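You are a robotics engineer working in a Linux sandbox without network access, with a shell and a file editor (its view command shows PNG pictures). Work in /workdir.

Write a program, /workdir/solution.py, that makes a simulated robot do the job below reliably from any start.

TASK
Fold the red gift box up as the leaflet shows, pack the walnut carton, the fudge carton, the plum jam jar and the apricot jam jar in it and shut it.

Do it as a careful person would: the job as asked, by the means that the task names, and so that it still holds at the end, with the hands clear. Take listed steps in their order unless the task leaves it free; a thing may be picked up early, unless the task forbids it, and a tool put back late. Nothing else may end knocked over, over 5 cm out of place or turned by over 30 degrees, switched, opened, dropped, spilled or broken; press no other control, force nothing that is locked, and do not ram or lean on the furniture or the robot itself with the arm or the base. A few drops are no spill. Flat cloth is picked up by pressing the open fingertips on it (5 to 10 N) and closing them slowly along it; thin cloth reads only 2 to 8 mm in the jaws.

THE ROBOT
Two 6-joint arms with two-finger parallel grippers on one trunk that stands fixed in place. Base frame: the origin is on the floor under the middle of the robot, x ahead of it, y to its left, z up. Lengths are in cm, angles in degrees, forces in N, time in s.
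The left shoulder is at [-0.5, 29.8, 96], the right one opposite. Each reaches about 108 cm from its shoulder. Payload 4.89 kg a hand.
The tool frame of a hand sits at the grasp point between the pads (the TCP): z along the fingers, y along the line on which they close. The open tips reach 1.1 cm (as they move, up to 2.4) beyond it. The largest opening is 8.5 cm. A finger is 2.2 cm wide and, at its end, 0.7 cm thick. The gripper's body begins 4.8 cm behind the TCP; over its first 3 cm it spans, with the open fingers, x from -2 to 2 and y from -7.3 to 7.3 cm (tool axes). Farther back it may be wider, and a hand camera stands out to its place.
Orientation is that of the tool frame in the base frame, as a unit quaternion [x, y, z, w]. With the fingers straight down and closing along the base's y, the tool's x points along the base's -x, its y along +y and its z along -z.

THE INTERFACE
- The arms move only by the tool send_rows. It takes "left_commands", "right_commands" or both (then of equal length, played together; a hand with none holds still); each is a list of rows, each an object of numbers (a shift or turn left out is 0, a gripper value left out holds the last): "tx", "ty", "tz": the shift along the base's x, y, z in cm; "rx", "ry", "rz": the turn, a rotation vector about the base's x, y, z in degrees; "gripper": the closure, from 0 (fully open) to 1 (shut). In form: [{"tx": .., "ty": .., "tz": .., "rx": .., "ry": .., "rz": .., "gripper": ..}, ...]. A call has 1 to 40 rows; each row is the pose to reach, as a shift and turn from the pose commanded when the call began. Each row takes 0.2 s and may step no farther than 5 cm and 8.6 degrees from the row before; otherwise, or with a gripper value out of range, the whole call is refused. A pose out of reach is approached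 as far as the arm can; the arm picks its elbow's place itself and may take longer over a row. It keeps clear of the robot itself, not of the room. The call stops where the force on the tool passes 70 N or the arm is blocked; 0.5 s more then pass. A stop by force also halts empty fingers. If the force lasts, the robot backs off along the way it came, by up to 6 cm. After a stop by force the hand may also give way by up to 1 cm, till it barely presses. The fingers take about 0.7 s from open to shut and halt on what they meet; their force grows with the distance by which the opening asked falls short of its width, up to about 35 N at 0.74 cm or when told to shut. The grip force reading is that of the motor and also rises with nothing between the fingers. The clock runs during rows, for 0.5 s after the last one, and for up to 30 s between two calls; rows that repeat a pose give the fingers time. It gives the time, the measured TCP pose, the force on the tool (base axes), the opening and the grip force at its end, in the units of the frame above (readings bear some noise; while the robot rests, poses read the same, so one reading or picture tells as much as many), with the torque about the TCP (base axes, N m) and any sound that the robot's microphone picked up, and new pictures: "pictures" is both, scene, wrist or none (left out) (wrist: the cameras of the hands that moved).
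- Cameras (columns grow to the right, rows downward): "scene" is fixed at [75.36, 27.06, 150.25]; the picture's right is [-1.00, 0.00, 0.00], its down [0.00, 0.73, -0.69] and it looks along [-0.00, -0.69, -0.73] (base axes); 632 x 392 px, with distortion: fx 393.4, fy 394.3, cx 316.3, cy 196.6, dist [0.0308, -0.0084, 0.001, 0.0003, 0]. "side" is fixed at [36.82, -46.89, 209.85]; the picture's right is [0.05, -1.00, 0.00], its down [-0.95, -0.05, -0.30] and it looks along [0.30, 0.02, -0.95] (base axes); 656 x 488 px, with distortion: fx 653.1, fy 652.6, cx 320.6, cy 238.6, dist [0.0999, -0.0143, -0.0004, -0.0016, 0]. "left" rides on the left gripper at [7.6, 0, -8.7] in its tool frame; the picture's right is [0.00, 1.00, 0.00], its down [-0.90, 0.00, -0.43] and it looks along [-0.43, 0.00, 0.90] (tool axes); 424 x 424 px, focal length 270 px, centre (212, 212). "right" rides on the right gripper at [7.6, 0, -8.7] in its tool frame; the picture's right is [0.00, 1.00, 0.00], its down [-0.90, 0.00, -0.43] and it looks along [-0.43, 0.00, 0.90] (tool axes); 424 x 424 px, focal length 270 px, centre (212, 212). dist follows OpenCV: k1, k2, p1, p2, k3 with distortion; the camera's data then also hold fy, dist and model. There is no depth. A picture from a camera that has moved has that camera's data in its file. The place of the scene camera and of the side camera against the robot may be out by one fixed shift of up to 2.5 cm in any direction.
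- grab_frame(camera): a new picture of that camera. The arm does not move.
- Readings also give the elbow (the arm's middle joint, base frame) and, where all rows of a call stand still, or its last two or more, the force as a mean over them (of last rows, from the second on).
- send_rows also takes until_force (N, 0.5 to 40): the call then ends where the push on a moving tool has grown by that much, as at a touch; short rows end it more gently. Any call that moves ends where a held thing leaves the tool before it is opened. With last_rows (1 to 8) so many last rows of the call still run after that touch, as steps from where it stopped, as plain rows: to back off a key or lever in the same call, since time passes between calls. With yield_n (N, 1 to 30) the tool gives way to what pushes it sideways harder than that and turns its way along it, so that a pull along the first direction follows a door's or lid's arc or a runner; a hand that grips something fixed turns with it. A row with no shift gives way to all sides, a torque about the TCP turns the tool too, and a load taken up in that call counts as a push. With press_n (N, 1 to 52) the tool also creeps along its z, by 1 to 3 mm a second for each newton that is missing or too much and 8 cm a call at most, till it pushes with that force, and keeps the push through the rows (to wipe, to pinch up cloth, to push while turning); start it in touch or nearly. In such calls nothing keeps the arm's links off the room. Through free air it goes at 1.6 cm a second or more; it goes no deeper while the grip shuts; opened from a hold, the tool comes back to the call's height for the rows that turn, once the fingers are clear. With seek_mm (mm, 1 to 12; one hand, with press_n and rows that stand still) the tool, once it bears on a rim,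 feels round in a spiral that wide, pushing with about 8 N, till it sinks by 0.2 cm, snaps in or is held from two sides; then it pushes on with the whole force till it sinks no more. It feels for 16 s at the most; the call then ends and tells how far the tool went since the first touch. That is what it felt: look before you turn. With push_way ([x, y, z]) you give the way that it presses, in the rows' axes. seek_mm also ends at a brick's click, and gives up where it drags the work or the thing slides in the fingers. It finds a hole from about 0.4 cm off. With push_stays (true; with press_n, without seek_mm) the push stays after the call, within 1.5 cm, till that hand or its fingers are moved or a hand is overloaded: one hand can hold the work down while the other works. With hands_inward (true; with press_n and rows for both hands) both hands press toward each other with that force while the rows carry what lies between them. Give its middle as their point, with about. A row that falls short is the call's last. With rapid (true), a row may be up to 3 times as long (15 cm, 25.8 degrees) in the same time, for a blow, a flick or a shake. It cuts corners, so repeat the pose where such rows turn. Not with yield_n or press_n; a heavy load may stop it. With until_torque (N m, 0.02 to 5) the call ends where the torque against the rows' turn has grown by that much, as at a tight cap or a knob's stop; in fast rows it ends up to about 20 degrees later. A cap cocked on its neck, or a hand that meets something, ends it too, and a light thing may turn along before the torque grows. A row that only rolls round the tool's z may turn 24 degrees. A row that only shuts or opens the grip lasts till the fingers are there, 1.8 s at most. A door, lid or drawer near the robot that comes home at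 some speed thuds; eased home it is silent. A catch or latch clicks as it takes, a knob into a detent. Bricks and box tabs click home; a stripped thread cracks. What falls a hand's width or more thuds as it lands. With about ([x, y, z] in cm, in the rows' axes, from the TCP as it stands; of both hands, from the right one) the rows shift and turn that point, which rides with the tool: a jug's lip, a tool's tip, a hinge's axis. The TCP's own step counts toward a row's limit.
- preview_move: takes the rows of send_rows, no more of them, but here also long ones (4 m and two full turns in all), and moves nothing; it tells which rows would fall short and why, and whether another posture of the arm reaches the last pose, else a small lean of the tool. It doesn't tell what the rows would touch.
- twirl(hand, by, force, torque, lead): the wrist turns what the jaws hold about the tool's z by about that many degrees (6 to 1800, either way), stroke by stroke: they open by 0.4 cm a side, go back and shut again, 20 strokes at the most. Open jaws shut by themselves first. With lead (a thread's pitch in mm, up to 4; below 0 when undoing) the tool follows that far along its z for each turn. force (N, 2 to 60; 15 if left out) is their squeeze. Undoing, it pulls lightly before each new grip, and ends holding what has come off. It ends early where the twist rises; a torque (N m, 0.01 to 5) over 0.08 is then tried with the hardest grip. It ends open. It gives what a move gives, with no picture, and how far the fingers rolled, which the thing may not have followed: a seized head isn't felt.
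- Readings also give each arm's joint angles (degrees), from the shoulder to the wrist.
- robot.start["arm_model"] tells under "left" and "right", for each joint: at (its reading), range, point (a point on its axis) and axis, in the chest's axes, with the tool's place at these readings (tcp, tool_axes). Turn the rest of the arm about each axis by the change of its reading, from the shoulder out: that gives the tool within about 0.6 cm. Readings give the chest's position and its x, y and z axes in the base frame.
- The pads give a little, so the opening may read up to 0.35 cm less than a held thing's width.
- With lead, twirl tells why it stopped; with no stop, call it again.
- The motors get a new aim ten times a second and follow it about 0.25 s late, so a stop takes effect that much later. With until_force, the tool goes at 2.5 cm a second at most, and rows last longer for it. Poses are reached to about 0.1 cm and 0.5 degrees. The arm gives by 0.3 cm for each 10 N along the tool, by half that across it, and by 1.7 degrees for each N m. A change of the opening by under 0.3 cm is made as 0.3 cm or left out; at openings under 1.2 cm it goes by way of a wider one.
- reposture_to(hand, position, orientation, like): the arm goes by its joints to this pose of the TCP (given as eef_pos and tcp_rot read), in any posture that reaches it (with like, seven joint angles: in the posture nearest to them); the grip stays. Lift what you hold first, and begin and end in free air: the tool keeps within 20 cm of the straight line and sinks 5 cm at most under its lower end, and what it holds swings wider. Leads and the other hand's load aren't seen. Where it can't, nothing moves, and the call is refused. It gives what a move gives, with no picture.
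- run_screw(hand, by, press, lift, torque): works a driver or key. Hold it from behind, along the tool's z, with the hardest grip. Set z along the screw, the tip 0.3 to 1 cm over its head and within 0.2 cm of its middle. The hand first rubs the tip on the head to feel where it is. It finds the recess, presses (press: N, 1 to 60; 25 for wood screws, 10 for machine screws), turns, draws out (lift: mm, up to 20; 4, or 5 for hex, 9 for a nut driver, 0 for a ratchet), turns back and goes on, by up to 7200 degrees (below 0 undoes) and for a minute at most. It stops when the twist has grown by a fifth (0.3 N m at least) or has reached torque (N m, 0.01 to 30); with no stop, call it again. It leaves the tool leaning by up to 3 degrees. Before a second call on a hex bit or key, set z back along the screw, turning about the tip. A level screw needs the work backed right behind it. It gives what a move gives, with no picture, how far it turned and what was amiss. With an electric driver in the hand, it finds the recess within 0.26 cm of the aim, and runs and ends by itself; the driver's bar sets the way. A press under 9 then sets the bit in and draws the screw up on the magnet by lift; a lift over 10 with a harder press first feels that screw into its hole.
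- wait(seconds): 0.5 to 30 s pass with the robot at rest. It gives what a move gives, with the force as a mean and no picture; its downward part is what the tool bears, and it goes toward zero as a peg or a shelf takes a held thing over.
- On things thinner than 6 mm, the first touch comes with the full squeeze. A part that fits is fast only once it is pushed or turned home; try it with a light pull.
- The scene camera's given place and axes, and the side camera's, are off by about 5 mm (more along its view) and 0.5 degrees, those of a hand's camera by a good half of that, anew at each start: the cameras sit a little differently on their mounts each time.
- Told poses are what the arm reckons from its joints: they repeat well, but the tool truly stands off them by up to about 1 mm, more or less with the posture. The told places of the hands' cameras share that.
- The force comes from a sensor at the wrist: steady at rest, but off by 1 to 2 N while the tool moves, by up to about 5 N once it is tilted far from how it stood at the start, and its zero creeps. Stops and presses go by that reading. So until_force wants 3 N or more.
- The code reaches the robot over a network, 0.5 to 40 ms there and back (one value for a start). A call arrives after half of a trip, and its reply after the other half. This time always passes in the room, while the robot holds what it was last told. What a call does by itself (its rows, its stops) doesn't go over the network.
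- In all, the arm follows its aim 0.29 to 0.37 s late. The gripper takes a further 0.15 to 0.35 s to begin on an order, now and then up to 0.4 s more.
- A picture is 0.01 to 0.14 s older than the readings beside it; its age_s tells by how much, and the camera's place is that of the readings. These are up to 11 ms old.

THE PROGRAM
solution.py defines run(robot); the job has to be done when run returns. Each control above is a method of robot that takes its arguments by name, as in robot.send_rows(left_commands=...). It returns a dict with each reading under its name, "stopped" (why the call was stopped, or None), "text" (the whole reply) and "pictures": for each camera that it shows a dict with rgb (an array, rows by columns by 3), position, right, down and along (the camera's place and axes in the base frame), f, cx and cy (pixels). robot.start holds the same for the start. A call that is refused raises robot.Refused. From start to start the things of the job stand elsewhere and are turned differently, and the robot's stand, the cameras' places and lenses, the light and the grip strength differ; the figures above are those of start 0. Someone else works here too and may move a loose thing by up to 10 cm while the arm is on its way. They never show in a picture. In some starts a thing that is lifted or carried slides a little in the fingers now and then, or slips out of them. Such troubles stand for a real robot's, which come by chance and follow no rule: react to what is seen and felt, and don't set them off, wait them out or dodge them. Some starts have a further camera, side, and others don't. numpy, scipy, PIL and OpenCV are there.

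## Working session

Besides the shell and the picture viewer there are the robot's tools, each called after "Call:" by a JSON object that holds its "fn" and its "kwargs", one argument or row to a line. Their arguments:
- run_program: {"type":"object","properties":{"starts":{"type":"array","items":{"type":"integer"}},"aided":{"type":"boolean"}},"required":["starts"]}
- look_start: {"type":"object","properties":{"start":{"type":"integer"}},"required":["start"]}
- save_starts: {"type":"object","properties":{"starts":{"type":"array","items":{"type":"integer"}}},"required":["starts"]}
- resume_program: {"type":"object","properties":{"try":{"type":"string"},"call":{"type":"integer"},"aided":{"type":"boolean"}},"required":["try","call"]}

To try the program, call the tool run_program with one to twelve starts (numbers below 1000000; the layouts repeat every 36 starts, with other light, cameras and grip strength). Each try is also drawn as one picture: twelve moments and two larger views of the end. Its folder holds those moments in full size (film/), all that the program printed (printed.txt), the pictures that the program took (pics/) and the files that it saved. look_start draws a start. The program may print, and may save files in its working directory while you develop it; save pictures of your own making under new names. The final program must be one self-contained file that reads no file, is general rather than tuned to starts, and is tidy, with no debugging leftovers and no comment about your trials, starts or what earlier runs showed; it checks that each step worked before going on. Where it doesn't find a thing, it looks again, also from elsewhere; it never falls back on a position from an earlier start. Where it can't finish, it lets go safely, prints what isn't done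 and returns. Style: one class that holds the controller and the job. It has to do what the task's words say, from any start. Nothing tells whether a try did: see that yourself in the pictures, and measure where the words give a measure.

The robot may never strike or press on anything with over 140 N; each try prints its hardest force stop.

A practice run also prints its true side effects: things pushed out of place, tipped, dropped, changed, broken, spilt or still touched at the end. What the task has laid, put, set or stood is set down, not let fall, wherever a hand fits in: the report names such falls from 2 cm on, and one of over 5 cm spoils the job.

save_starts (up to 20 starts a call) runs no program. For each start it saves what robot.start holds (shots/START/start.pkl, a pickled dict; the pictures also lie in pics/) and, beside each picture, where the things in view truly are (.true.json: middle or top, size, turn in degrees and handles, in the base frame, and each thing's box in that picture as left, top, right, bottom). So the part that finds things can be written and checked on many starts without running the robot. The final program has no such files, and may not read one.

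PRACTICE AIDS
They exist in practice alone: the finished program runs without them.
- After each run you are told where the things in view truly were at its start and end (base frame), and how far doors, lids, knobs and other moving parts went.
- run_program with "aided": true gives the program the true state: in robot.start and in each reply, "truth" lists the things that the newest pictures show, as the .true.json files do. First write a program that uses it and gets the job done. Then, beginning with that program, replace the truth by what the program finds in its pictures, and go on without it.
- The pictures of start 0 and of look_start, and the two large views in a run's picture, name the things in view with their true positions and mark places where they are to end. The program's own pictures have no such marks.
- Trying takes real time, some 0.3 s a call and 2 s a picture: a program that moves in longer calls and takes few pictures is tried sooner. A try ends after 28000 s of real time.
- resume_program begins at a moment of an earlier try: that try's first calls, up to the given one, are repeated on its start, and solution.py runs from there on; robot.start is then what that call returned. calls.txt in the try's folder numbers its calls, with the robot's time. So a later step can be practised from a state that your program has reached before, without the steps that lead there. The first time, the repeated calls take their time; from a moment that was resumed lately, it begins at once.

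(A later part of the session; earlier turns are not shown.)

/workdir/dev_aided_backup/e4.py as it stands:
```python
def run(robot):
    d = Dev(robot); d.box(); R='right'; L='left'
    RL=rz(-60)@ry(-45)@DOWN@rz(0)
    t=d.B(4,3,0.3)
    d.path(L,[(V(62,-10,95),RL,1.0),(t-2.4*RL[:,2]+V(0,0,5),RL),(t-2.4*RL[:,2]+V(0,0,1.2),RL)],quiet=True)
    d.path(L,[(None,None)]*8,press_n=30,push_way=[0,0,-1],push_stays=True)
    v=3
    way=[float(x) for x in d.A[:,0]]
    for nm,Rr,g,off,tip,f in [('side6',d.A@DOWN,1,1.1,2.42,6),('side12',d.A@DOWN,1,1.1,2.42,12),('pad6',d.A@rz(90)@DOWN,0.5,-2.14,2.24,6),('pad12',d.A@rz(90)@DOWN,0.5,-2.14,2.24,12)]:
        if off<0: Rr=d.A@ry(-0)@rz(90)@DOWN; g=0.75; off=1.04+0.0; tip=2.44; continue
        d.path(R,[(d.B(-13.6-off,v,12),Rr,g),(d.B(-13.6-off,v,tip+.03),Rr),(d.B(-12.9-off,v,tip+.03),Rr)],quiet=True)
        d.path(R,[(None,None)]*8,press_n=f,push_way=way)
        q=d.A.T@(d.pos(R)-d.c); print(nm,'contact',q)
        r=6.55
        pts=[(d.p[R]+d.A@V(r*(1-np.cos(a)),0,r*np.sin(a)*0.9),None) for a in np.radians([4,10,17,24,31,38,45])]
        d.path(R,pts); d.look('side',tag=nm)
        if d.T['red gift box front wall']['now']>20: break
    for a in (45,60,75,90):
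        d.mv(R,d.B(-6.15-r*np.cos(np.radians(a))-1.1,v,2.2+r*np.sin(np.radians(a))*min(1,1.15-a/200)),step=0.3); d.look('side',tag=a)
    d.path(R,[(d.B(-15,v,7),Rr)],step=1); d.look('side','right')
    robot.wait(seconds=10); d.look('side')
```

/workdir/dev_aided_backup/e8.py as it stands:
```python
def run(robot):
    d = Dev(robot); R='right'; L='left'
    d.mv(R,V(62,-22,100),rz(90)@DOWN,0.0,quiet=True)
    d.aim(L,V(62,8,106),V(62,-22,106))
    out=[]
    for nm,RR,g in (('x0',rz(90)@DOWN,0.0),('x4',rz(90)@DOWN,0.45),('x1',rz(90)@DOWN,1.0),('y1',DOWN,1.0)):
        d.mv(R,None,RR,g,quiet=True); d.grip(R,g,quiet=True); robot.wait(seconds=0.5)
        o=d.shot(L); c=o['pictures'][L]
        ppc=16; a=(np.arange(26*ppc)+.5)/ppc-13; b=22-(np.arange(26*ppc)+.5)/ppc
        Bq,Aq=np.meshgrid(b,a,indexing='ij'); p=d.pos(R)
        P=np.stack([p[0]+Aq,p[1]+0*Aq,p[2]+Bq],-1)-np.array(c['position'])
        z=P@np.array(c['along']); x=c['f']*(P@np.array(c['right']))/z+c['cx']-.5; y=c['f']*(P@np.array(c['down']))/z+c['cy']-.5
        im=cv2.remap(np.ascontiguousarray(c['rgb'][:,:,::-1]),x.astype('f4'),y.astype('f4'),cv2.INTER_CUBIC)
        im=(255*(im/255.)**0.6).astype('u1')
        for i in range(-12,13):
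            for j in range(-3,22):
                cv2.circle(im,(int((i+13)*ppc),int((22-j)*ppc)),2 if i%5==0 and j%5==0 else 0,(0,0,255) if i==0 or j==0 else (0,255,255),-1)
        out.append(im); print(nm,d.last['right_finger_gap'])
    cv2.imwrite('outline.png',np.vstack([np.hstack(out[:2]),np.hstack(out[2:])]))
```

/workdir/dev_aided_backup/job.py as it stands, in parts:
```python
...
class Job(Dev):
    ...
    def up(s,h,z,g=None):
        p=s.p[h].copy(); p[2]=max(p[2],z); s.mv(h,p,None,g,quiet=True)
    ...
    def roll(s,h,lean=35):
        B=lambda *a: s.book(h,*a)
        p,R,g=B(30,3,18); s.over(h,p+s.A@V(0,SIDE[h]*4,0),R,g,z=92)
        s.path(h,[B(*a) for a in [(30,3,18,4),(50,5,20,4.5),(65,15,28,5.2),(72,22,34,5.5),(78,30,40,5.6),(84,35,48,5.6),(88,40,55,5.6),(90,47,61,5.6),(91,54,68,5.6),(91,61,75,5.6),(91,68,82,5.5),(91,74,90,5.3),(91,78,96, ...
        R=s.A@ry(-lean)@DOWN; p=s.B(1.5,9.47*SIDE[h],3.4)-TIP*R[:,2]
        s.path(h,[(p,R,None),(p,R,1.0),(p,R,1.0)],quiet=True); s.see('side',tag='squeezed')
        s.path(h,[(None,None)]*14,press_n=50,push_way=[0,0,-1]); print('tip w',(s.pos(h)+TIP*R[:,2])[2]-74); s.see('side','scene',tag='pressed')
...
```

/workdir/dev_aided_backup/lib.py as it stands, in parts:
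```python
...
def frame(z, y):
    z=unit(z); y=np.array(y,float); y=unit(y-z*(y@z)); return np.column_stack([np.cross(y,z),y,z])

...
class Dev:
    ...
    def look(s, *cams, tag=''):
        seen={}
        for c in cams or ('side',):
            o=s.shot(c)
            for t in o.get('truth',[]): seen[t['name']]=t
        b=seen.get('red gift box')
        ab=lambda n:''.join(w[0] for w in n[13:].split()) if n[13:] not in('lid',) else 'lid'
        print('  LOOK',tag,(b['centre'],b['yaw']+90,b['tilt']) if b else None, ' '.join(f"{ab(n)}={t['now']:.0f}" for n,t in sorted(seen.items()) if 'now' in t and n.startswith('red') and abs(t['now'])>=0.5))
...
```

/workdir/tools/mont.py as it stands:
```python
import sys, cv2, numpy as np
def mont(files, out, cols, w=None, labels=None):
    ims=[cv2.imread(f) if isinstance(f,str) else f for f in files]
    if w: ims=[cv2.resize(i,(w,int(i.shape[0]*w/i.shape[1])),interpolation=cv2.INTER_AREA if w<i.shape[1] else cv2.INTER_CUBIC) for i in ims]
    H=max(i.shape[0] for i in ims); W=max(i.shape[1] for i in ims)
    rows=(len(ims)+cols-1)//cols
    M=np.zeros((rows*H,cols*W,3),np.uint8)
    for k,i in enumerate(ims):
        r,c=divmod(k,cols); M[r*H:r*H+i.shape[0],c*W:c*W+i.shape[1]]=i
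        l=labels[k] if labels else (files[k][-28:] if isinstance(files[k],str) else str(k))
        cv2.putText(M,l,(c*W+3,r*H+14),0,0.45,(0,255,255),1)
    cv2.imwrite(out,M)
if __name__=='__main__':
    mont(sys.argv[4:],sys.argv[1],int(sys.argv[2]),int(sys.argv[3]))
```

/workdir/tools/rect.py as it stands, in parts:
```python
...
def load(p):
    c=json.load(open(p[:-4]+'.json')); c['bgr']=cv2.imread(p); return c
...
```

```bash
cd /workdir && python3 tools/mont.py view/a.png 3 636 runs/031_start0/pics/257_right.png runs/032_start0/pics/308_right.png runs/034_start0/pics/370_right.png $(ls runs/035_start44/pics/*_right.png | tail -3)
```

```text
(no output)
```

View /workdir/view/a.png

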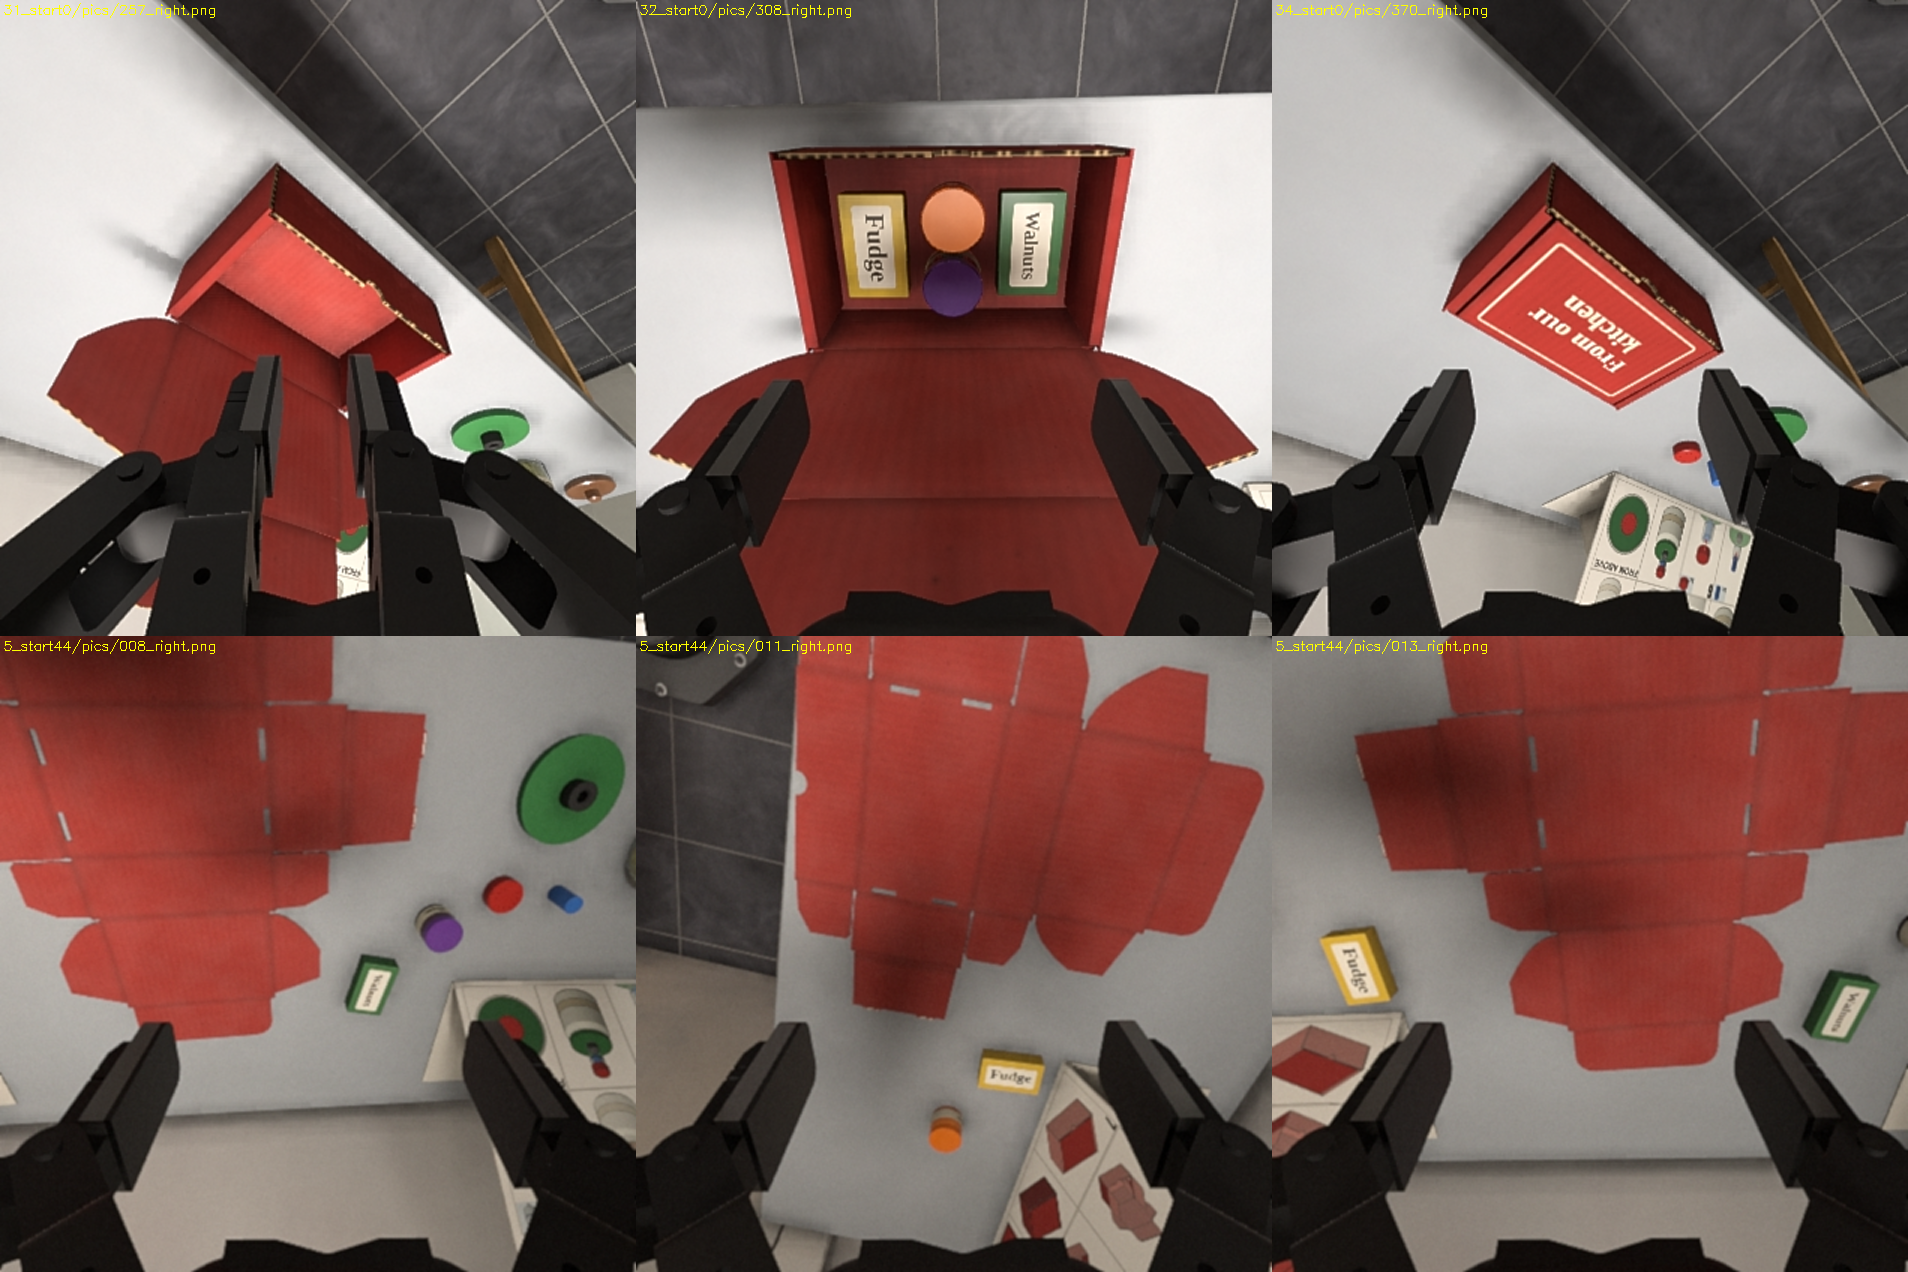

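```bash
mkdir -p /workdir/src && cd /workdir && cat > src/a_head.py <<'E'
"""Folds the red gift box, packs two cartons and two jam jars in it and shuts it.

Lengths are in cm, angles in degrees, forces in N. The box has its own frame: its origin is
on the table under the middle of the bottom, u runs toward the lid, v to the left and w up.
"""
import math
import re

import cv2
import numpy as np
from scipy.optimize import least_squares
from scipy.spatial.transform import Rotation

LEFT, RIGHT = 'left', 'right'
HANDS = (LEFT, RIGHT)
SIDE = {LEFT: 1, RIGHT: -1}
X, Y, Z = np.eye(3)
DOWN = np.diag([-1.0, 1.0, -1.0])

TABLE = 74.0
TIP = 2.42
CAMERA_AT = np.array([7.6, 0.0, -8.7])
CAMERA_AXES = np.array([[0.0, -0.902, -0.431], [1.0, 0.0, 0.0], [0.0, -0.431, 0.902]])

HALF = 0.135


def vec(*values):
    return np.array(values, float)


def unit(v):
    return np.asarray(v, float) / np.linalg.norm(v)


def heading(angle):
    return vec(math.cos(math.radians(angle)), math.sin(math.radians(angle)))


def turn(axis, angle):
    """Rotation matrix about an axis."""
    return cv2.Rodrigues(unit(axis) * math.radians(angle))[0]


def tool_axes(fingers, closing):
    """Tool orientation from the direction of the fingers and the line on which they close."""
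    z = unit(fingers)
    y = unit(closing - z * (closing @ z))
    return np.column_stack([np.cross(y, z), y, z])


def tip_length(gap):
    """How far the fingertips reach beyond the TCP at an opening."""
    return math.sqrt(5.7 ** 2 - (gap / 2 - 0.55) ** 2) - 3.25


def closure(gap):
    return float(np.interp(gap, [0, 2.08, 4.28, 6.4, 8.52], [1, 0.75, 0.5, 0.25, 0]))


def cutting_plan():
    """The flat blank: panel -> (parent, point on the crease, outward direction, outline)."""
    def mirror(points):
        return points + [(u, -v) for u, v in points[::-1]]

    plan = {
        'bottom': (None, None, None, mirror([(-6.15, 9.8), (6.15, 9.8)])),
        'front wall': ('bottom', (-6.15, 0), (-1, 0), mirror([(-6.15, 9.5), (-12.7, 9.5)])),
        'back wall': ('bottom', (6.15, 0), (1, 0), mirror([(6.15, 9.5), (12.7, 9.5)])),
        'lid': ('back wall', (12.7, 0), (1, 0), mirror([(12.7, 8.7), (24.7, 8.7)])),
        'tuck': ('lid', (24.7, 0), (1, 0), mirror([(24.7, 8.2), (28.6, 8.2), (30.0, 7.6), (30.6, 6.2)])),
    }
    ear = [(6.4, 9.5), (12.45, 9.5), (12.25, 12.7), (10.9, 15.15), (6.4, 15.15)]
    wing = [(12.9, 8.7), (13.7, 10.7), (15.65, 12.7), (18.1, 14.35), (21.9, 14.35), (24.0, 8.7)]
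    for hand, s in SIDE.items():
        for name, parent, crease, outline in (
                ('front ear', 'front wall', 9.5, [(-u, v) for u, v in ear]),
                ('back ear', 'back wall', 9.5, ear),
                ('outer wall', 'bottom', 9.8, [(-6.25, 9.8), (6.25, 9.8), (6.25, 16.43), (-6.25, 16.43)]),
                ('rim', f'{hand} outer wall', 16.43, [(-6.25, 16.43), (6.25, 16.43), (6.25, 17.12), (-6.25, 17.12)]),
                ('inner wall', f'{hand} rim', 17.12, [(-5.9, 17.12), (5.9, 17.12), (5.6, 23.45), (-5.6, 23.45)]),
                ('wing', 'lid', 8.7, wing)):
            plan[f'{hand} {name}'] = (parent, (0, crease * s), (0, s), [(u, v * s) for u, v in outline])
    return plan


PANELS = cutting_plan()
FLAPS = [name for name in PANELS if name != 'bottom']
PLACE = ['x', 'y', 'yaw']

# name -> (range of hues, size of the coloured part, height of its lower edge)
GOODS = {
    'walnut carton': ((95, 175), (7.5, 4.5, 2.2), 0.0),
    'fudge carton': ((37, 65), (7.5, 4.5, 2.2), 0.0),
    'plum jam jar': ((250, 305), (4.2, 4.2, 1.0), 3.1),
    'apricot jam jar': ((14, 36), (4.2, 4.2, 1.0), 3.1),
}


class GiftBoxPacker:
E
cat > src/c_vision.py <<'E'

    # ------------------------------------------------------------ model of the box

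    def placements(self, box):
        """Rotation and shift that take each panel from the flat blank to the base frame."""
        placed = {'bottom': (turn(Z, box['yaw']), vec(box['x'], box['y'], TABLE + HALF))}
        for name in FLAPS:
            parent, crease, (du, dv), _ = PANELS[name]
            axes, shift = placed[parent]
            fold, pivot = turn(vec(dv, -du, 0), box[name]), vec(*crease, 0)
            placed[name] = axes @ fold, shift + axes @ (pivot - fold @ pivot)
        return placed

    def on_panel(self, name, u, v, angles):
        """A point of a panel and the panel's axes, with some creases at other angles."""
        axes, shift = self.placements({**self.box, **angles})[name]
        return shift + axes @ vec(u, v, 0), axes

    def box_axes(self):
        return turn(Z, self.box['yaw'])

    def at(self, u, v, w):
        return vec(self.box['x'], self.box['y'], TABLE) + self.box_axes() @ vec(u, v, w)

    # ------------------------------------------------------------ pictures

    def make_view(self, hand, picture):
        """A wrist picture, balanced on its grey parts and split into red, dark and the rest."""
        rgb = np.asarray(picture['rgb'], np.float32)
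        high, low = rgb.max(2), rgb.min(2)
        grey = (high - low < 0.25 * high) & (low > 70) & (high < 245)
        if grey.sum() > 500:
            cast = np.median(rgb[grey] / rgb[grey].mean(1, keepdims=True), 0)
            rgb = rgb / cast.astype(np.float32)
        soft = cv2.GaussianBlur(rgb, (0, 0), 0.8)
        hue, saturation, value = cv2.split(cv2.cvtColor(soft, cv2.COLOR_RGB2HSV))
        vivid = (saturation > 0.33) & (saturation * value > 16)
        red = vivid & ((hue < 13) | (hue > 340))
        return dict(
            hand=hand, hue=hue, vivid=vivid, red=red, blind=(value < 45) & ~red,
            redness=soft[..., 0] - np.maximum(soft[..., 1], soft[..., 2]),
            position=vec(*picture['position']), f=picture['f'], centre=vec(picture['cx'], picture['cy']) - 0.5,
            axes=np.column_stack([picture['right'], picture['down'], picture['along']]))

    def camera(self, view, mounts=None):
        """Place and axes of a view's camera, corrected for how it sits on its mount."""
        mount = (mounts or self.mounts)[view['hand']]
        return view['position'] + view['axes'] @ mount[:3], view['axes'] @ cv2.Rodrigues(np.radians(mount[3:]))[0]

    def project(self, view, points, mounts=None):
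        position, axes = self.camera(view, mounts)
        local = (points - position) @ axes
        return view['centre'] + view['f'] * local[..., :2] / np.maximum(local[..., 2:], 1.0)

    def unproject(self, view, pixels, height):
        """Where the rays through some pixels meet a level plane over the table."""
        position, axes = self.camera(view)
        flat = (np.atleast_2d(pixels) - view['centre']) / view['f']
        rays = np.column_stack([flat, np.ones(len(flat))]) @ axes.T
        return position + rays * (TABLE + height - position[2]) / np.minimum(rays[:, 2:], -0.05)

    # ------------------------------------------------------------ finding the box

    def silhouette(self, view, placed, scale=1.0):
        mask = np.zeros([int(n * scale) for n in view['red'].shape], np.uint8)
        outlines = [shift + np.array(PANELS[name][3]) @ axes[:, :2].T for name, (axes, shift) in placed.items()]
        pixels = (self.project(view, np.vstack(outlines)) + 0.5) * scale - 0.5
        for corners in np.split(pixels, np.cumsum([len(o) for o in outlines])[:-1]):
            cv2.fillConvexPoly(mask, np.round(corners * 8).astype(np.int32), 1, shift=3)
        return mask

    def mismatch(self, views, box):
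        """Share of the seen area where the model and the red in the pictures disagree."""
        placed, wrong, total = self.placements(box), 0, 1
        for view in views:
            model = self.silhouette(view, placed, 0.5).astype(bool)
            red, seen = view['red'][::2, ::2], ~view['blind'][::2, ::2]
            wrong += np.count_nonzero((model ^ red) & seen)
            total += np.count_nonzero(red)
        return wrong / total

    def rough_place(self, views, box):
        """Slides and turns the model till it covers the red best."""
        best = self.mismatch(views, box)
        for step in (4, 2, 1, 0.5):
            for _ in range(8):
                trials = [{**box, key: box[key] + sign * step * (3 if key == 'yaw' else 1)}
                          for key in PLACE for sign in (1, -1)]
                scores = [self.mismatch(views, trial) for trial in trials]
                if min(scores) >= best:
                    break
                best, box = min(scores), trials[int(np.argmin(scores))]
        return box

    def rough_angles(self, views, box, flaps):
        """Tries each flap over its whole range; without clear evidence it keeps its angle."""
        for name in flaps:
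            angles = [box[name]] + list(range(0, 105, 8))
            scores = [self.mismatch(views, {**box, name: a}) + 2e-5 * abs(a - box[name]) for a in angles]
            box = {**box, name: angles[int(np.argmin(scores))]}
        return box

    def edge_points(self, view, box, reach):
        """Points on the model's outline, each with its normal and the red edge found along it."""
        placed = self.placements(box)
        eye, mask = self.camera(view)[0], self.silhouette(view, placed)
        names, points, tangents = [], [], []
        for name, (axes, shift) in placed.items():
            corners = np.column_stack([PANELS[name][3], np.zeros(len(PANELS[name][3]))])
            local_eye = (eye - shift) @ axes
            for a, b in zip(corners, np.roll(corners, -1, 0)):
                outward = np.cross(b - a, Z)
                outward *= np.sign(outward @ (a - corners.mean(0)))
                face = np.sign(local_eye[2]) * (-1 if outward @ (local_eye - a) > 0 else 1)
                count = int(np.linalg.norm(b - a) / 0.6)
                for k in range(1, count):
                    names.append(name)
                    points.append(a + (b - a) * k / count + Z * face * HALF)
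                    tangents.append(unit(b - a))
        names, points = np.array(names), np.array(points)
        pixels = self.project(view, self.carry_points(placed, names, points))
        along = self.project(view, self.carry_points(placed, names, points + 0.1 * np.array(tangents))) - pixels
        normals = along[:, ::-1] * (1, -1) / (np.linalg.norm(along, axis=1, keepdims=True) + 1e-9)

        def sample(image, offsets):
            grid = (pixels[:, None] + normals[:, None] * np.asarray(offsets)[:, None]).astype(np.float32)
            return cv2.remap(image.astype(np.float32), grid[..., 0], grid[..., 1], cv2.INTER_LINEAR,
                             borderMode=cv2.BORDER_CONSTANT, borderValue=math.nan)

        normals *= np.where(sample(mask, [3]) > 0.5, -1, 1)
        usable = (sample(mask, [-3.5])[:, 0] > 0.5) & (sample(mask, [2, 3.5, 5]).max(1) < 0.5)
        offsets = np.arange(-reach - 2.5, reach + 2.6, 0.5)
        redness, red, blind = (sample(view[key], offsets) for key in ('redness', 'red', 'blind'))
        drop = np.nan_to_num(redness[:, 3:-7] - redness[:, 7:-3])
        valid = (red[:, :-10] > 0.5) & (red[:, 10:] < 0.5) & (blind[:, 10:] < 0.5)
        best = np.argmax(valid * drop / (1 + (offsets[5:-5] / reach) ** 2), 1)
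        rows = np.arange(len(best))
        usable &= valid[rows, best] & (drop[rows, best] > 8)
        inside, outside = redness[rows, best], redness[rows, best + 10]
        window = redness[rows[:, None], best[:, None] + np.arange(11)]
        share = np.clip((window - outside[:, None]) / np.maximum(inside - outside, 1)[:, None], 0, 1)
        found = offsets[best] + 0.5 * (share.sum(1) - 0.5)
        usable &= np.isfinite(found)
        return names[usable], points[usable], normals[usable], (pixels + normals * found[:, None])[usable]

    def carry_points(self, placed, names, points):
        carried = np.empty_like(points)
        for name, (axes, shift) in placed.items():
            chosen = names == name
            carried[chosen] = shift + points[chosen] @ axes.T
        return carried

    def fine_fit(self, views, box, flaps, calibrate=False):
        """Fits place, crease angles and, if asked, the cameras' mounts to the red edges."""
        keys = PLACE + list(flaps)
        hands = HANDS if calibrate else ()
        prior = np.concatenate([[box[key] for key in keys]] + [np.zeros(6) for _ in hands])
        slack = np.concatenate([[5, 5, 15], np.full(len(flaps), 4.0)] + [[0.1] * 3 + [0.1] * 3 for _ in hands])
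        state = np.concatenate([prior[:len(keys)]] + [self.mounts[hand] for hand in hands])

        def unpack(x):
            return {**box, **dict(zip(keys, x))}, {**self.mounts, **dict(zip(hands, x[len(keys):].reshape(-1, 6)))}

        def errors(x):
            trial, mounts = unpack(x)
            placed = self.placements(trial)
            return np.concatenate([
                ((self.project(view, self.carry_points(placed, names, points), mounts) - found) * normals).sum(1)
                for view, (names, points, normals, found) in zip(views, edges)])

        for reach, tolerance in ((12, 4), (8, 2), (5, 1), (3, 0.6), (3, 0.6)):
            edges = [self.edge_points(view, unpack(state)[0], reach) for view in views]
            for _ in range(2):
                error = errors(state)
                slope = np.column_stack([(errors(state + 0.01 * e) - error) / 0.01 for e in np.eye(len(state))])
                weighted = slope.T / (1 + (error / tolerance) ** 2)
                state = state - np.linalg.solve(weighted @ slope + np.diag(slack ** -2.0),
                                                weighted @ error + (state - prior) / slack ** 2)
            self.mounts = unpack(state)[1]
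        return unpack(state)[0], np.count_nonzero(np.abs(errors(state)) < 1)

    def first_guess(self, views):
        """The flat blank, from the middle of the largest red patch and a sweep through all turns."""
        patches = []
        for view in views:
            count, labels, stats, middles = cv2.connectedComponentsWithStats(view['red'].astype(np.uint8))
            patches += [(stats[k, cv2.CC_STAT_AREA], self.unproject(view, middles[k], 0)[0]) for k in range(1, count)]
        if not patches:
            return None
        middle = max(patches, key=lambda patch: patch[0])[1]
        guesses = []
        for yaw in range(-180, 180, 30):
            x, y = middle[:2] - 5 * heading(yaw)
            guesses.append(self.rough_place(views, dict.fromkeys(FLAPS, 0.0) | dict(x=x, y=y, yaw=yaw)))
        return min(guesses, key=lambda guess: self.mismatch(views, guess))

    # ------------------------------------------------------------ finding the goods

    def find_in_view(self, view, name, floor=0.0):
        """Fits the shape of a carton or of a jar's lid to each patch of its colour; best fit first."""
        hues, size, lower = GOODS[name]
        patch = (view['vivid'] & (view['hue'] > hues[0]) & (view['hue'] < hues[1])).astype(np.uint8)
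        patch = cv2.morphologyEx(patch, cv2.MORPH_CLOSE, np.ones((3, 3), np.uint8))
        ways = np.array([heading(a) for a in range(0, 360, 15)])
        ring = ways if 'jar' in name else np.array([(1, 1), (1, -1), (-1, -1), (-1, 1)])
        shape = np.array([(*(p * size[:2] / 2), floor + lower + h) for p in ring for h in (0, size[2])])
        fits = []
        for contour in cv2.findContours(patch, cv2.RETR_EXTERNAL, cv2.CHAIN_APPROX_NONE)[0]:
            pixels = contour[:, 0].astype(float)
            if cv2.contourArea(cv2.convexHull(contour)) < 150 or pixels.min() < 2 or pixels.max() > len(patch) - 3:
                continue
            support = (pixels @ ways.T).max(0)

            def errors(x):
                corners = self.project(view, shape @ turn(Z, x[2]).T + vec(x[0], x[1], TABLE))
                return (corners @ ways.T).max(0) - support

            x, y, _ = self.unproject(view, pixels.mean(0), floor + lower + size[2] / 2)[0]
            fit = min((least_squares(errors, [x, y, yaw], max_nfev=15) for yaw in (-60, 0, 60)), key=lambda f: f.cost)
            spread = np.sqrt(np.mean(fit.fun ** 2)) * np.linalg.norm(vec(*fit.x[:2], TABLE) - view['position']) / view['f']
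            fits.append((spread, vec(fit.x[0], fit.x[1], (fit.x[2] + 90) % 180 - 90)))
        return sorted(fits, key=lambda fit: fit[0])
E
cat > tools/off.py <<'E'
import sys,glob,json,time,re,cv2,numpy as np
np.set_printoptions(suppress=True,precision=2,linewidth=200)
src=open('/workdir/src/a_head.py').read()+open('/workdir/src/c_vision.py').read()
exec(compile(src,'vis','exec'))
def pic(p):
    c=json.load(open(p[:-4]+'.json')); c['rgb']=cv2.imread(p)[:,:,::-1].copy(); return c
def new():
    g=GiftBoxPacker.__new__(GiftBoxPacker); g.mounts={h:np.zeros(6) for h in HANDS}; return g
def views(g,files):
    out=[]
    for p in files:
        v=g.make_view('left' if 'left' in p else 'right',pic(p)); v['file']=p; out.append(v)
    return out
def overlay(g,v,box,k=2):
    im=cv2.resize(cv2.imread(v['file']),None,fx=k,fy=k,interpolation=cv2.INTER_CUBIC)
    for n,(A,t) in g.placements(box).items():
        q=(g.project(v,t+np.array(PANELS[n][3])@A[:,:2].T)+.5)*k-.5
        cv2.polylines(im,[np.round(q*8).astype(np.int32)],True,(255,255,0),1,cv2.LINE_AA,3)
    for f in g.edge_points(v,box,3)[3]: cv2.circle(im,tuple(np.round(((f+.5)*k-.5)).astype(int).tolist()),1,(0,255,0),-1)
    return im
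def truth(s):
    T={}
    for f in glob.glob(f'/workdir/shots/{s%36}/pics/*.true.json'):
        for t in json.load(open(f))['things']: T[t['name']]=t
    return T
E
cat > tools/t1.py <<'E'
from off import *
import collections
res=collections.defaultdict(list)
for s in (3,19,27,44,52,85):
    g=new(); vs=views(g,sorted(glob.glob(f'/workdir/runs/035_start{s}/pics/*_right.png'))[1:]); t0=time.time()
    b=g.first_guess(vs[-1:]); t1=time.time(); b=g.rough_place(vs,b); b,n=g.fine_fit(vs,b,[],True); T=truth(s); tb=T['red gift box']
    ax=T.get('red gift box front wall',{}).get('axis')
    print(s,vec(b['x'],b['y'],b['yaw']),tb['centre'],tb['yaw']+90,n,round(g.mismatch(vs,b),3),g.mounts['right'],f'{t1-t0:.1f} {time.time()-t1:.1f}s')
    for v in vs:
        names,pts,nor,found=g.edge_points(v,b,3); pl=g.placements(b)
        e=((found-g.project(v,g.carry_points(pl,names,pts)))*nor).sum(1)/6.3
        for nm,p,x in zip(names,pts,e):
            C=np.array(PANELS[nm][3]); d=[abs(np.linalg.norm(p[:2]-a)+np.linalg.norm(p[:2]-c)-np.linalg.norm(a-c)) for a,c in zip(C,np.roll(C,-1,0))]
            k=int(np.argmin(d)); res[(str(nm),tuple(C[k].tolist()),tuple(C[(k+1)%len(C)].tolist()))].append(x)
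    for name in GOODS:
        out=[]
        for v in vs:
            f=g.find_in_view(v,name)
            tt=vec(*T[name]['centre'][:2],(T[name]['yaw']+180)%180-90)
            out.append('-' if not f else f"{f[0][0]:.2f}{(f[0][1]-tt)[:2 if 'jar' in name else 3]}"+(f'({f[1][0]:.2f})' if len(f)>1 else ''))
        print('   ',name[:6],*out)
for k,v in res.items():
    if len(v)>20: print(k,len(v),f'{np.median(v):.2f} {np.std(v):.2f}')
E
cd tools && python3 t1.py
```

```text
3 [ 79.9  -30.89  -0.44] [80.0, -30.9, 74.1] -1.0 894 0.071 [-0.04  0.2  -0.01 -0.09  0.12 -0.1 ] 0.4 0.6s
    walnut - 0.40[-29.64  22.96  14.76](0.66) 0.79[ 0.54 28.38 44.74](0.90) - -
    fudge  0.28[ 0.08 -0.03  0.71] 2.69[-12.36  92.14 -25.9 ] - 0.29[-0.01 -0.13 -0.83] 0.26[-0.03  0.01 -0.29]
    plum j - 0.24[-0.13 -0.21] 0.21[-0.08 -0.09] - -
    aprico 0.09[-0.09  0.11] 0.72[-3.61 94.69] - 0.26[0.09 0.52] -
19 [ 72.56 -30.64 -17.86] [72.6, -30.6, 74.1] -18.0 732 0.058 [-0.06  0.04  0.44  0.01 -0.12 -0.4 ] 0.4 0.6s
    walnut 2.39[-0.95  0.03 20.57] 0.45[-30.64  29.26  36.98](0.72) 0.69[-0.1  34.88 71.14](1.77) - 1.46[-0.45 -0.8  -0.81]
    fudge  0.25[-0.05 -0.03  0.26] 2.74[-12.81  94.75   0.59] - 0.28[-0.01 -0.05 -0.72] 0.25[-0.09 -0.03 -1.73]
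    plum j - 0.20[ 0.03 -0.08] 0.21[-0.1   0.15] - -
    aprico 0.16[-0.35  0.18] 0.79[-10.87  95.92] - 0.25[-0.08  0.52] -
27 [ 73.53 -31.16  19.96] [73.6, -31.2, 74.1] 20.0 822 0.063 [ 0.2  -0.36 -0.06  0.2   0.06 -0.02] 0.5 0.6s
    walnut - 0.47[-19.27  19.06  27.43](0.70) 0.67[12.18 24.23 61.09](0.92) - 0.81[0.02 0.21 5.78]
    fudge  0.31[-0.1  -0.01  0.03] 2.73[-9.83 98.27 22.75] - 0.30[-0.19 -0.02 -0.73] 0.31[-0.12  0.12 -0.28]
    plum j - 0.21[-0.23 -0.16] 0.20[-0.13 -0.04] - -
    aprico 0.16[-0.25  0.28] 0.82[ -7.16 100.76] 0.62[24.45 79.37] 0.25[-0.05  0.69] -
44 [ 73.94 -27.16   3.72] [73.9, -27.1, 74.1] 4.0 805 0.065 [-0.05 -0.09  0.23  0.07  0.21  0.19] 0.4 0.6s
    walnut - 0.38[-23.25  16.01  27.66](0.69) 0.65[ 7.2  21.3  63.95](0.88) - 1.26[-0.13 -0.17 -1.43]
    fudge  0.28[ 0.18 -0.1   0.31] 2.60[-11.49  93.51  -5.11] - 0.31[ 0.13 -0.16 -0.5 ] 0.24[ 0.14 -0.13 -2.47]
    plum j - 0.27[-0.02 -0.24] 0.23[-0.05 -0.12] - -
    aprico 0.20[-0.26  0.2 ] 0.75[-14.62 100.27] - 0.30[-0.04  0.55] -
52 [ 76.31 -33.76   2.07] [76.3, -33.9, 74.1] 2.0 876 0.065 [-0.22  0.03 -0.27 -0.08 -0.02 -0.06] 0.3 0.6s
    walnut - 0.45[-20.94  19.82  21.96](0.73) 0.67[ 9.58 25.09 56.62](0.69) - 0.69[0.18 0.24 4.  ]
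    fudge  0.25[0.07 0.1  0.54] 2.64[-11.    93.62  11.96] - 0.27[-0.02  0.06 -0.42] 0.25[ 0.03  0.2  -0.97]
    plum j - 0.22[ 0.04 -0.09] 0.19[0.08 0.01] - -
    aprico 0.17[-0.38  0.35] 0.82[-15.11  97.44] 0.74[15.96 76.06] 0.26[-0.17  0.79] -
85 [ 77.18 -33.32   8.78] [77.2, -33.4, 74.1] 9.0 868 0.071 [-0.1  -0.09  0.77 -0.05 -0.1  -0.03] 0.4 0.6s
    walnut - 0.40[-15.56  20.55  -9.87](0.75) 0.61[15.19 25.76 27.25](1.83) - 0.73[ 0.05  0.13 -0.18]
    fudge  0.32[ 0.17  0.04 -0.01] 2.77[-13.22  90.7   -3.75] - 0.30[ 0.08 -0.   -0.86] 0.27[ 0.14  0.05 -1.68]
    plum j - 0.22[-0.2   0.05] 0.21[-0.08  0.05] - -
    aprico 0.12[0.06 0.09] 0.72[ 3.88 96.69] - 0.63[1.08 0.76] -
('front wall', (-12.7, 9.5), (-12.7, -9.5)) 543 -0.01 0.08
('tuck', (30.6, 6.2), (30.6, -6.2)) 477 -0.00 0.05
('tuck', (30.6, -6.2), (30.0, -7.6)) 23 0.03 0.06
('tuck', (30.0, -7.6), (28.6, -8.2)) 25 0.03 0.07
('tuck', (28.6, -8.2), (24.7, -8.2)) 142 -0.01 0.07
('left back ear', (12.45, 9.5), (12.25, 12.7)) 105 0.01 0.04
('left back ear', (12.25, 12.7), (10.9, 15.15)) 83 0.01 0.03
('left wing', (13.7, 10.7), (15.65, 12.7)) 84 0.07 0.05
('left wing', (15.65, 12.7), (18.1, 14.35)) 84 0.02 0.04
('left wing', (18.1, 14.35), (21.9, 14.35)) 140 -0.01 0.04
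('left wing', (21.9, 14.35), (24.0, 8.7)) 252 0.01 0.06
('right front ear', (-12.45, -9.5), (-12.25, -12.7)) 72 0.03 0.04
('right front ear', (-12.25, -12.7), (-10.9, -15.15)) 50 0.02 0.04
('right front ear', (-10.9, -15.15), (-6.4, -15.15)) 107 0.02 0.04
('right back ear', (12.45, -9.5), (12.25, -12.7)) 108 0.02 0.02
('right back ear', (12.25, -12.7), (10.9, -15.15)) 82 0.01 0.02
('right back ear', (10.9, -15.15), (6.4, -15.15)) 150 0.01 0.03
('right outer wall', (6.25, -9.8), (6.25, -16.43)) 41 -0.01 0.03
('right outer wall', (-6.25, -16.43), (-6.25, -9.8)) 27 -0.02 0.05
('right inner wall', (5.9, -17.12), (5.6, -23.45)) 180 -0.07 0.03
('right inner wall', (5.6, -23.45), (-5.6, -23.45)) 300 0.03 0.06
('right inner wall', (-5.6, -23.45), (-5.9, -17.12)) 153 -0.07 0.03
('right wing', (13.7, -10.7), (15.65, -12.7)) 87 0.05 0.04
('right wing', (15.65, -12.7), (18.1, -14.35)) 86 0.02 0.03
('right wing', (18.1, -14.35), (21.9, -14.35)) 135 -0.01 0.03
('right wing', (21.9, -14.35), (24.0, -8.7)) 252 0.02 0.03
('tuck', (24.7, 8.2), (28.6, 8.2)) 129 -0.00 0.05
('tuck', (28.6, 8.2), (30.0, 7.6)) 23 0.03 0.03
('tuck', (30.0, 7.6), (30.6, 6.2)) 23 0.03 0.13
('left front ear', (-12.45, 9.5), (-12.25, 12.7)) 65 0.03 0.08
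('left front ear', (-12.25, 12.7), (-10.9, 15.15)) 49 0.02 0.08
('left front ear', (-10.9, 15.15), (-6.4, 15.15)) 118 0.02 0.06
('left back ear', (10.9, 15.15), (6.4, 15.15)) 146 0.01 0.04
('left outer wall', (6.25, 9.8), (6.25, 16.43)) 39 -0.01 0.04
('left outer wall', (-6.25, 16.43), (-6.25, 9.8)) 25 -0.01 0.07
('left inner wall', (5.9, 17.12), (5.6, 23.45)) 184 -0.05 0.04
('left inner wall', (5.6, 23.45), (-5.6, 23.45)) 284 0.03 0.07
('left inner wall', (-5.6, 23.45), (-5.9, 17.12)) 149 -0.08 0.06
('lid', (24.7, -8.7), (12.7, -8.7)) 23 0.02 0.03
```

```bash
cd /workdir/tools && cat > t2.py <<'E'
from off import *
from mont import mont
tiles=[]
for s in (3,19,44,85):
    g=new(); vs=views(g,sorted(glob.glob(f'/workdir/runs/035_start{s}/pics/*_right.png'))[1:]); T=truth(s)
    for name,k in (('walnut carton',2),('fudge carton',0),('plum jam jar',1),('apricot jam jar',3)):
        v=vs[k]; c=g.project(v,vec(*T[name]['centre'])).astype(int); im=cv2.imread(v['file'])
        sl=np.s_[max(c[1]-32,0):c[1]+32,max(c[0]-32,0):c[0]+32]
        h=GOODS[name][0]; m=(v['vivid']&(v['hue']>h[0])&(v['hue']<h[1]))
        tiles+=[cv2.resize(im[sl],(224,224),interpolation=cv2.INTER_CUBIC),cv2.resize(np.dstack([m*255]*3).astype(np.uint8)[sl],(224,224),interpolation=0)]
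        hs=cv2.cvtColor(im.astype(np.float32),cv2.COLOR_BGR2HSV)
        print(s,name,np.percentile(v['hue'][sl][m[sl]],[5,50,95]),np.percentile(hs[...,1][sl][m[sl]],[5,50,95]),np.percentile(hs[...,2][sl][m[sl]],[5,50,95]))
mont(tiles,'/workdir/view/a.png',8,None,['']*len(tiles))
E
python3 t2.py
```

```text
3 walnut carton [113.01 117.13 121.54] [0.35 0.38 0.43] [ 51.   56.  112.4]
3 fudge carton [39.39 43.33 44.68] [0.34 0.56 0.73] [ 89. 208. 221.]
3 plum jam jar [271.06 274.04 279.46] [0.4  0.56 0.61] [ 71. 142. 149.]
3 apricot jam jar [18.27 22.78 24.42] [0.33 0.8  0.87] [ 85. 132. 143.]
19 walnut carton [116.62 118.16 119.5 ] [0.35 0.37 0.4 ] [88.65 93.   98.  ]
19 fudge carton [40.84 46.13 47.47] [0.3  0.5  0.69] [117.   212.   222.85]
19 plum jam jar [272.46 275.6  277.73] [0.4  0.58 0.62] [ 85. 158. 161.]
19 apricot jam jar [20.11 24.01 25.39] [0.29 0.77 0.83] [121. 188. 201.]
44 walnut carton [110.49 114.82 117.78] [0.35 0.38 0.44] [ 50.    88.   114.55]
44 fudge carton [41.42 43.36 44.63] [0.41 0.63 0.76] [ 82.   202.   215.45]
44 plum jam jar [274.15 275.04 285.7 ] [0.38 0.52 0.56] [ 64.  126.5 133. ]
44 apricot jam jar [19.43 23.91 25.42] [0.42 0.82 0.88] [121. 183. 199.]
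85 walnut carton [108.08 113.11 116.47] [0.35 0.38 0.43] [ 50. 124. 130.]
85 fudge carton [39.96 45.59 49.57] [0.4  0.6  0.76] [102. 246. 255.]
85 plum jam jar [273.85 275.03 282.41] [0.36 0.54 0.58] [ 77.15 147.   155.  ]
85 apricot jam jar [17.81 21.78 23.92] [0.36 0.7  0.85] [ 48.  109.5 170. ]
```

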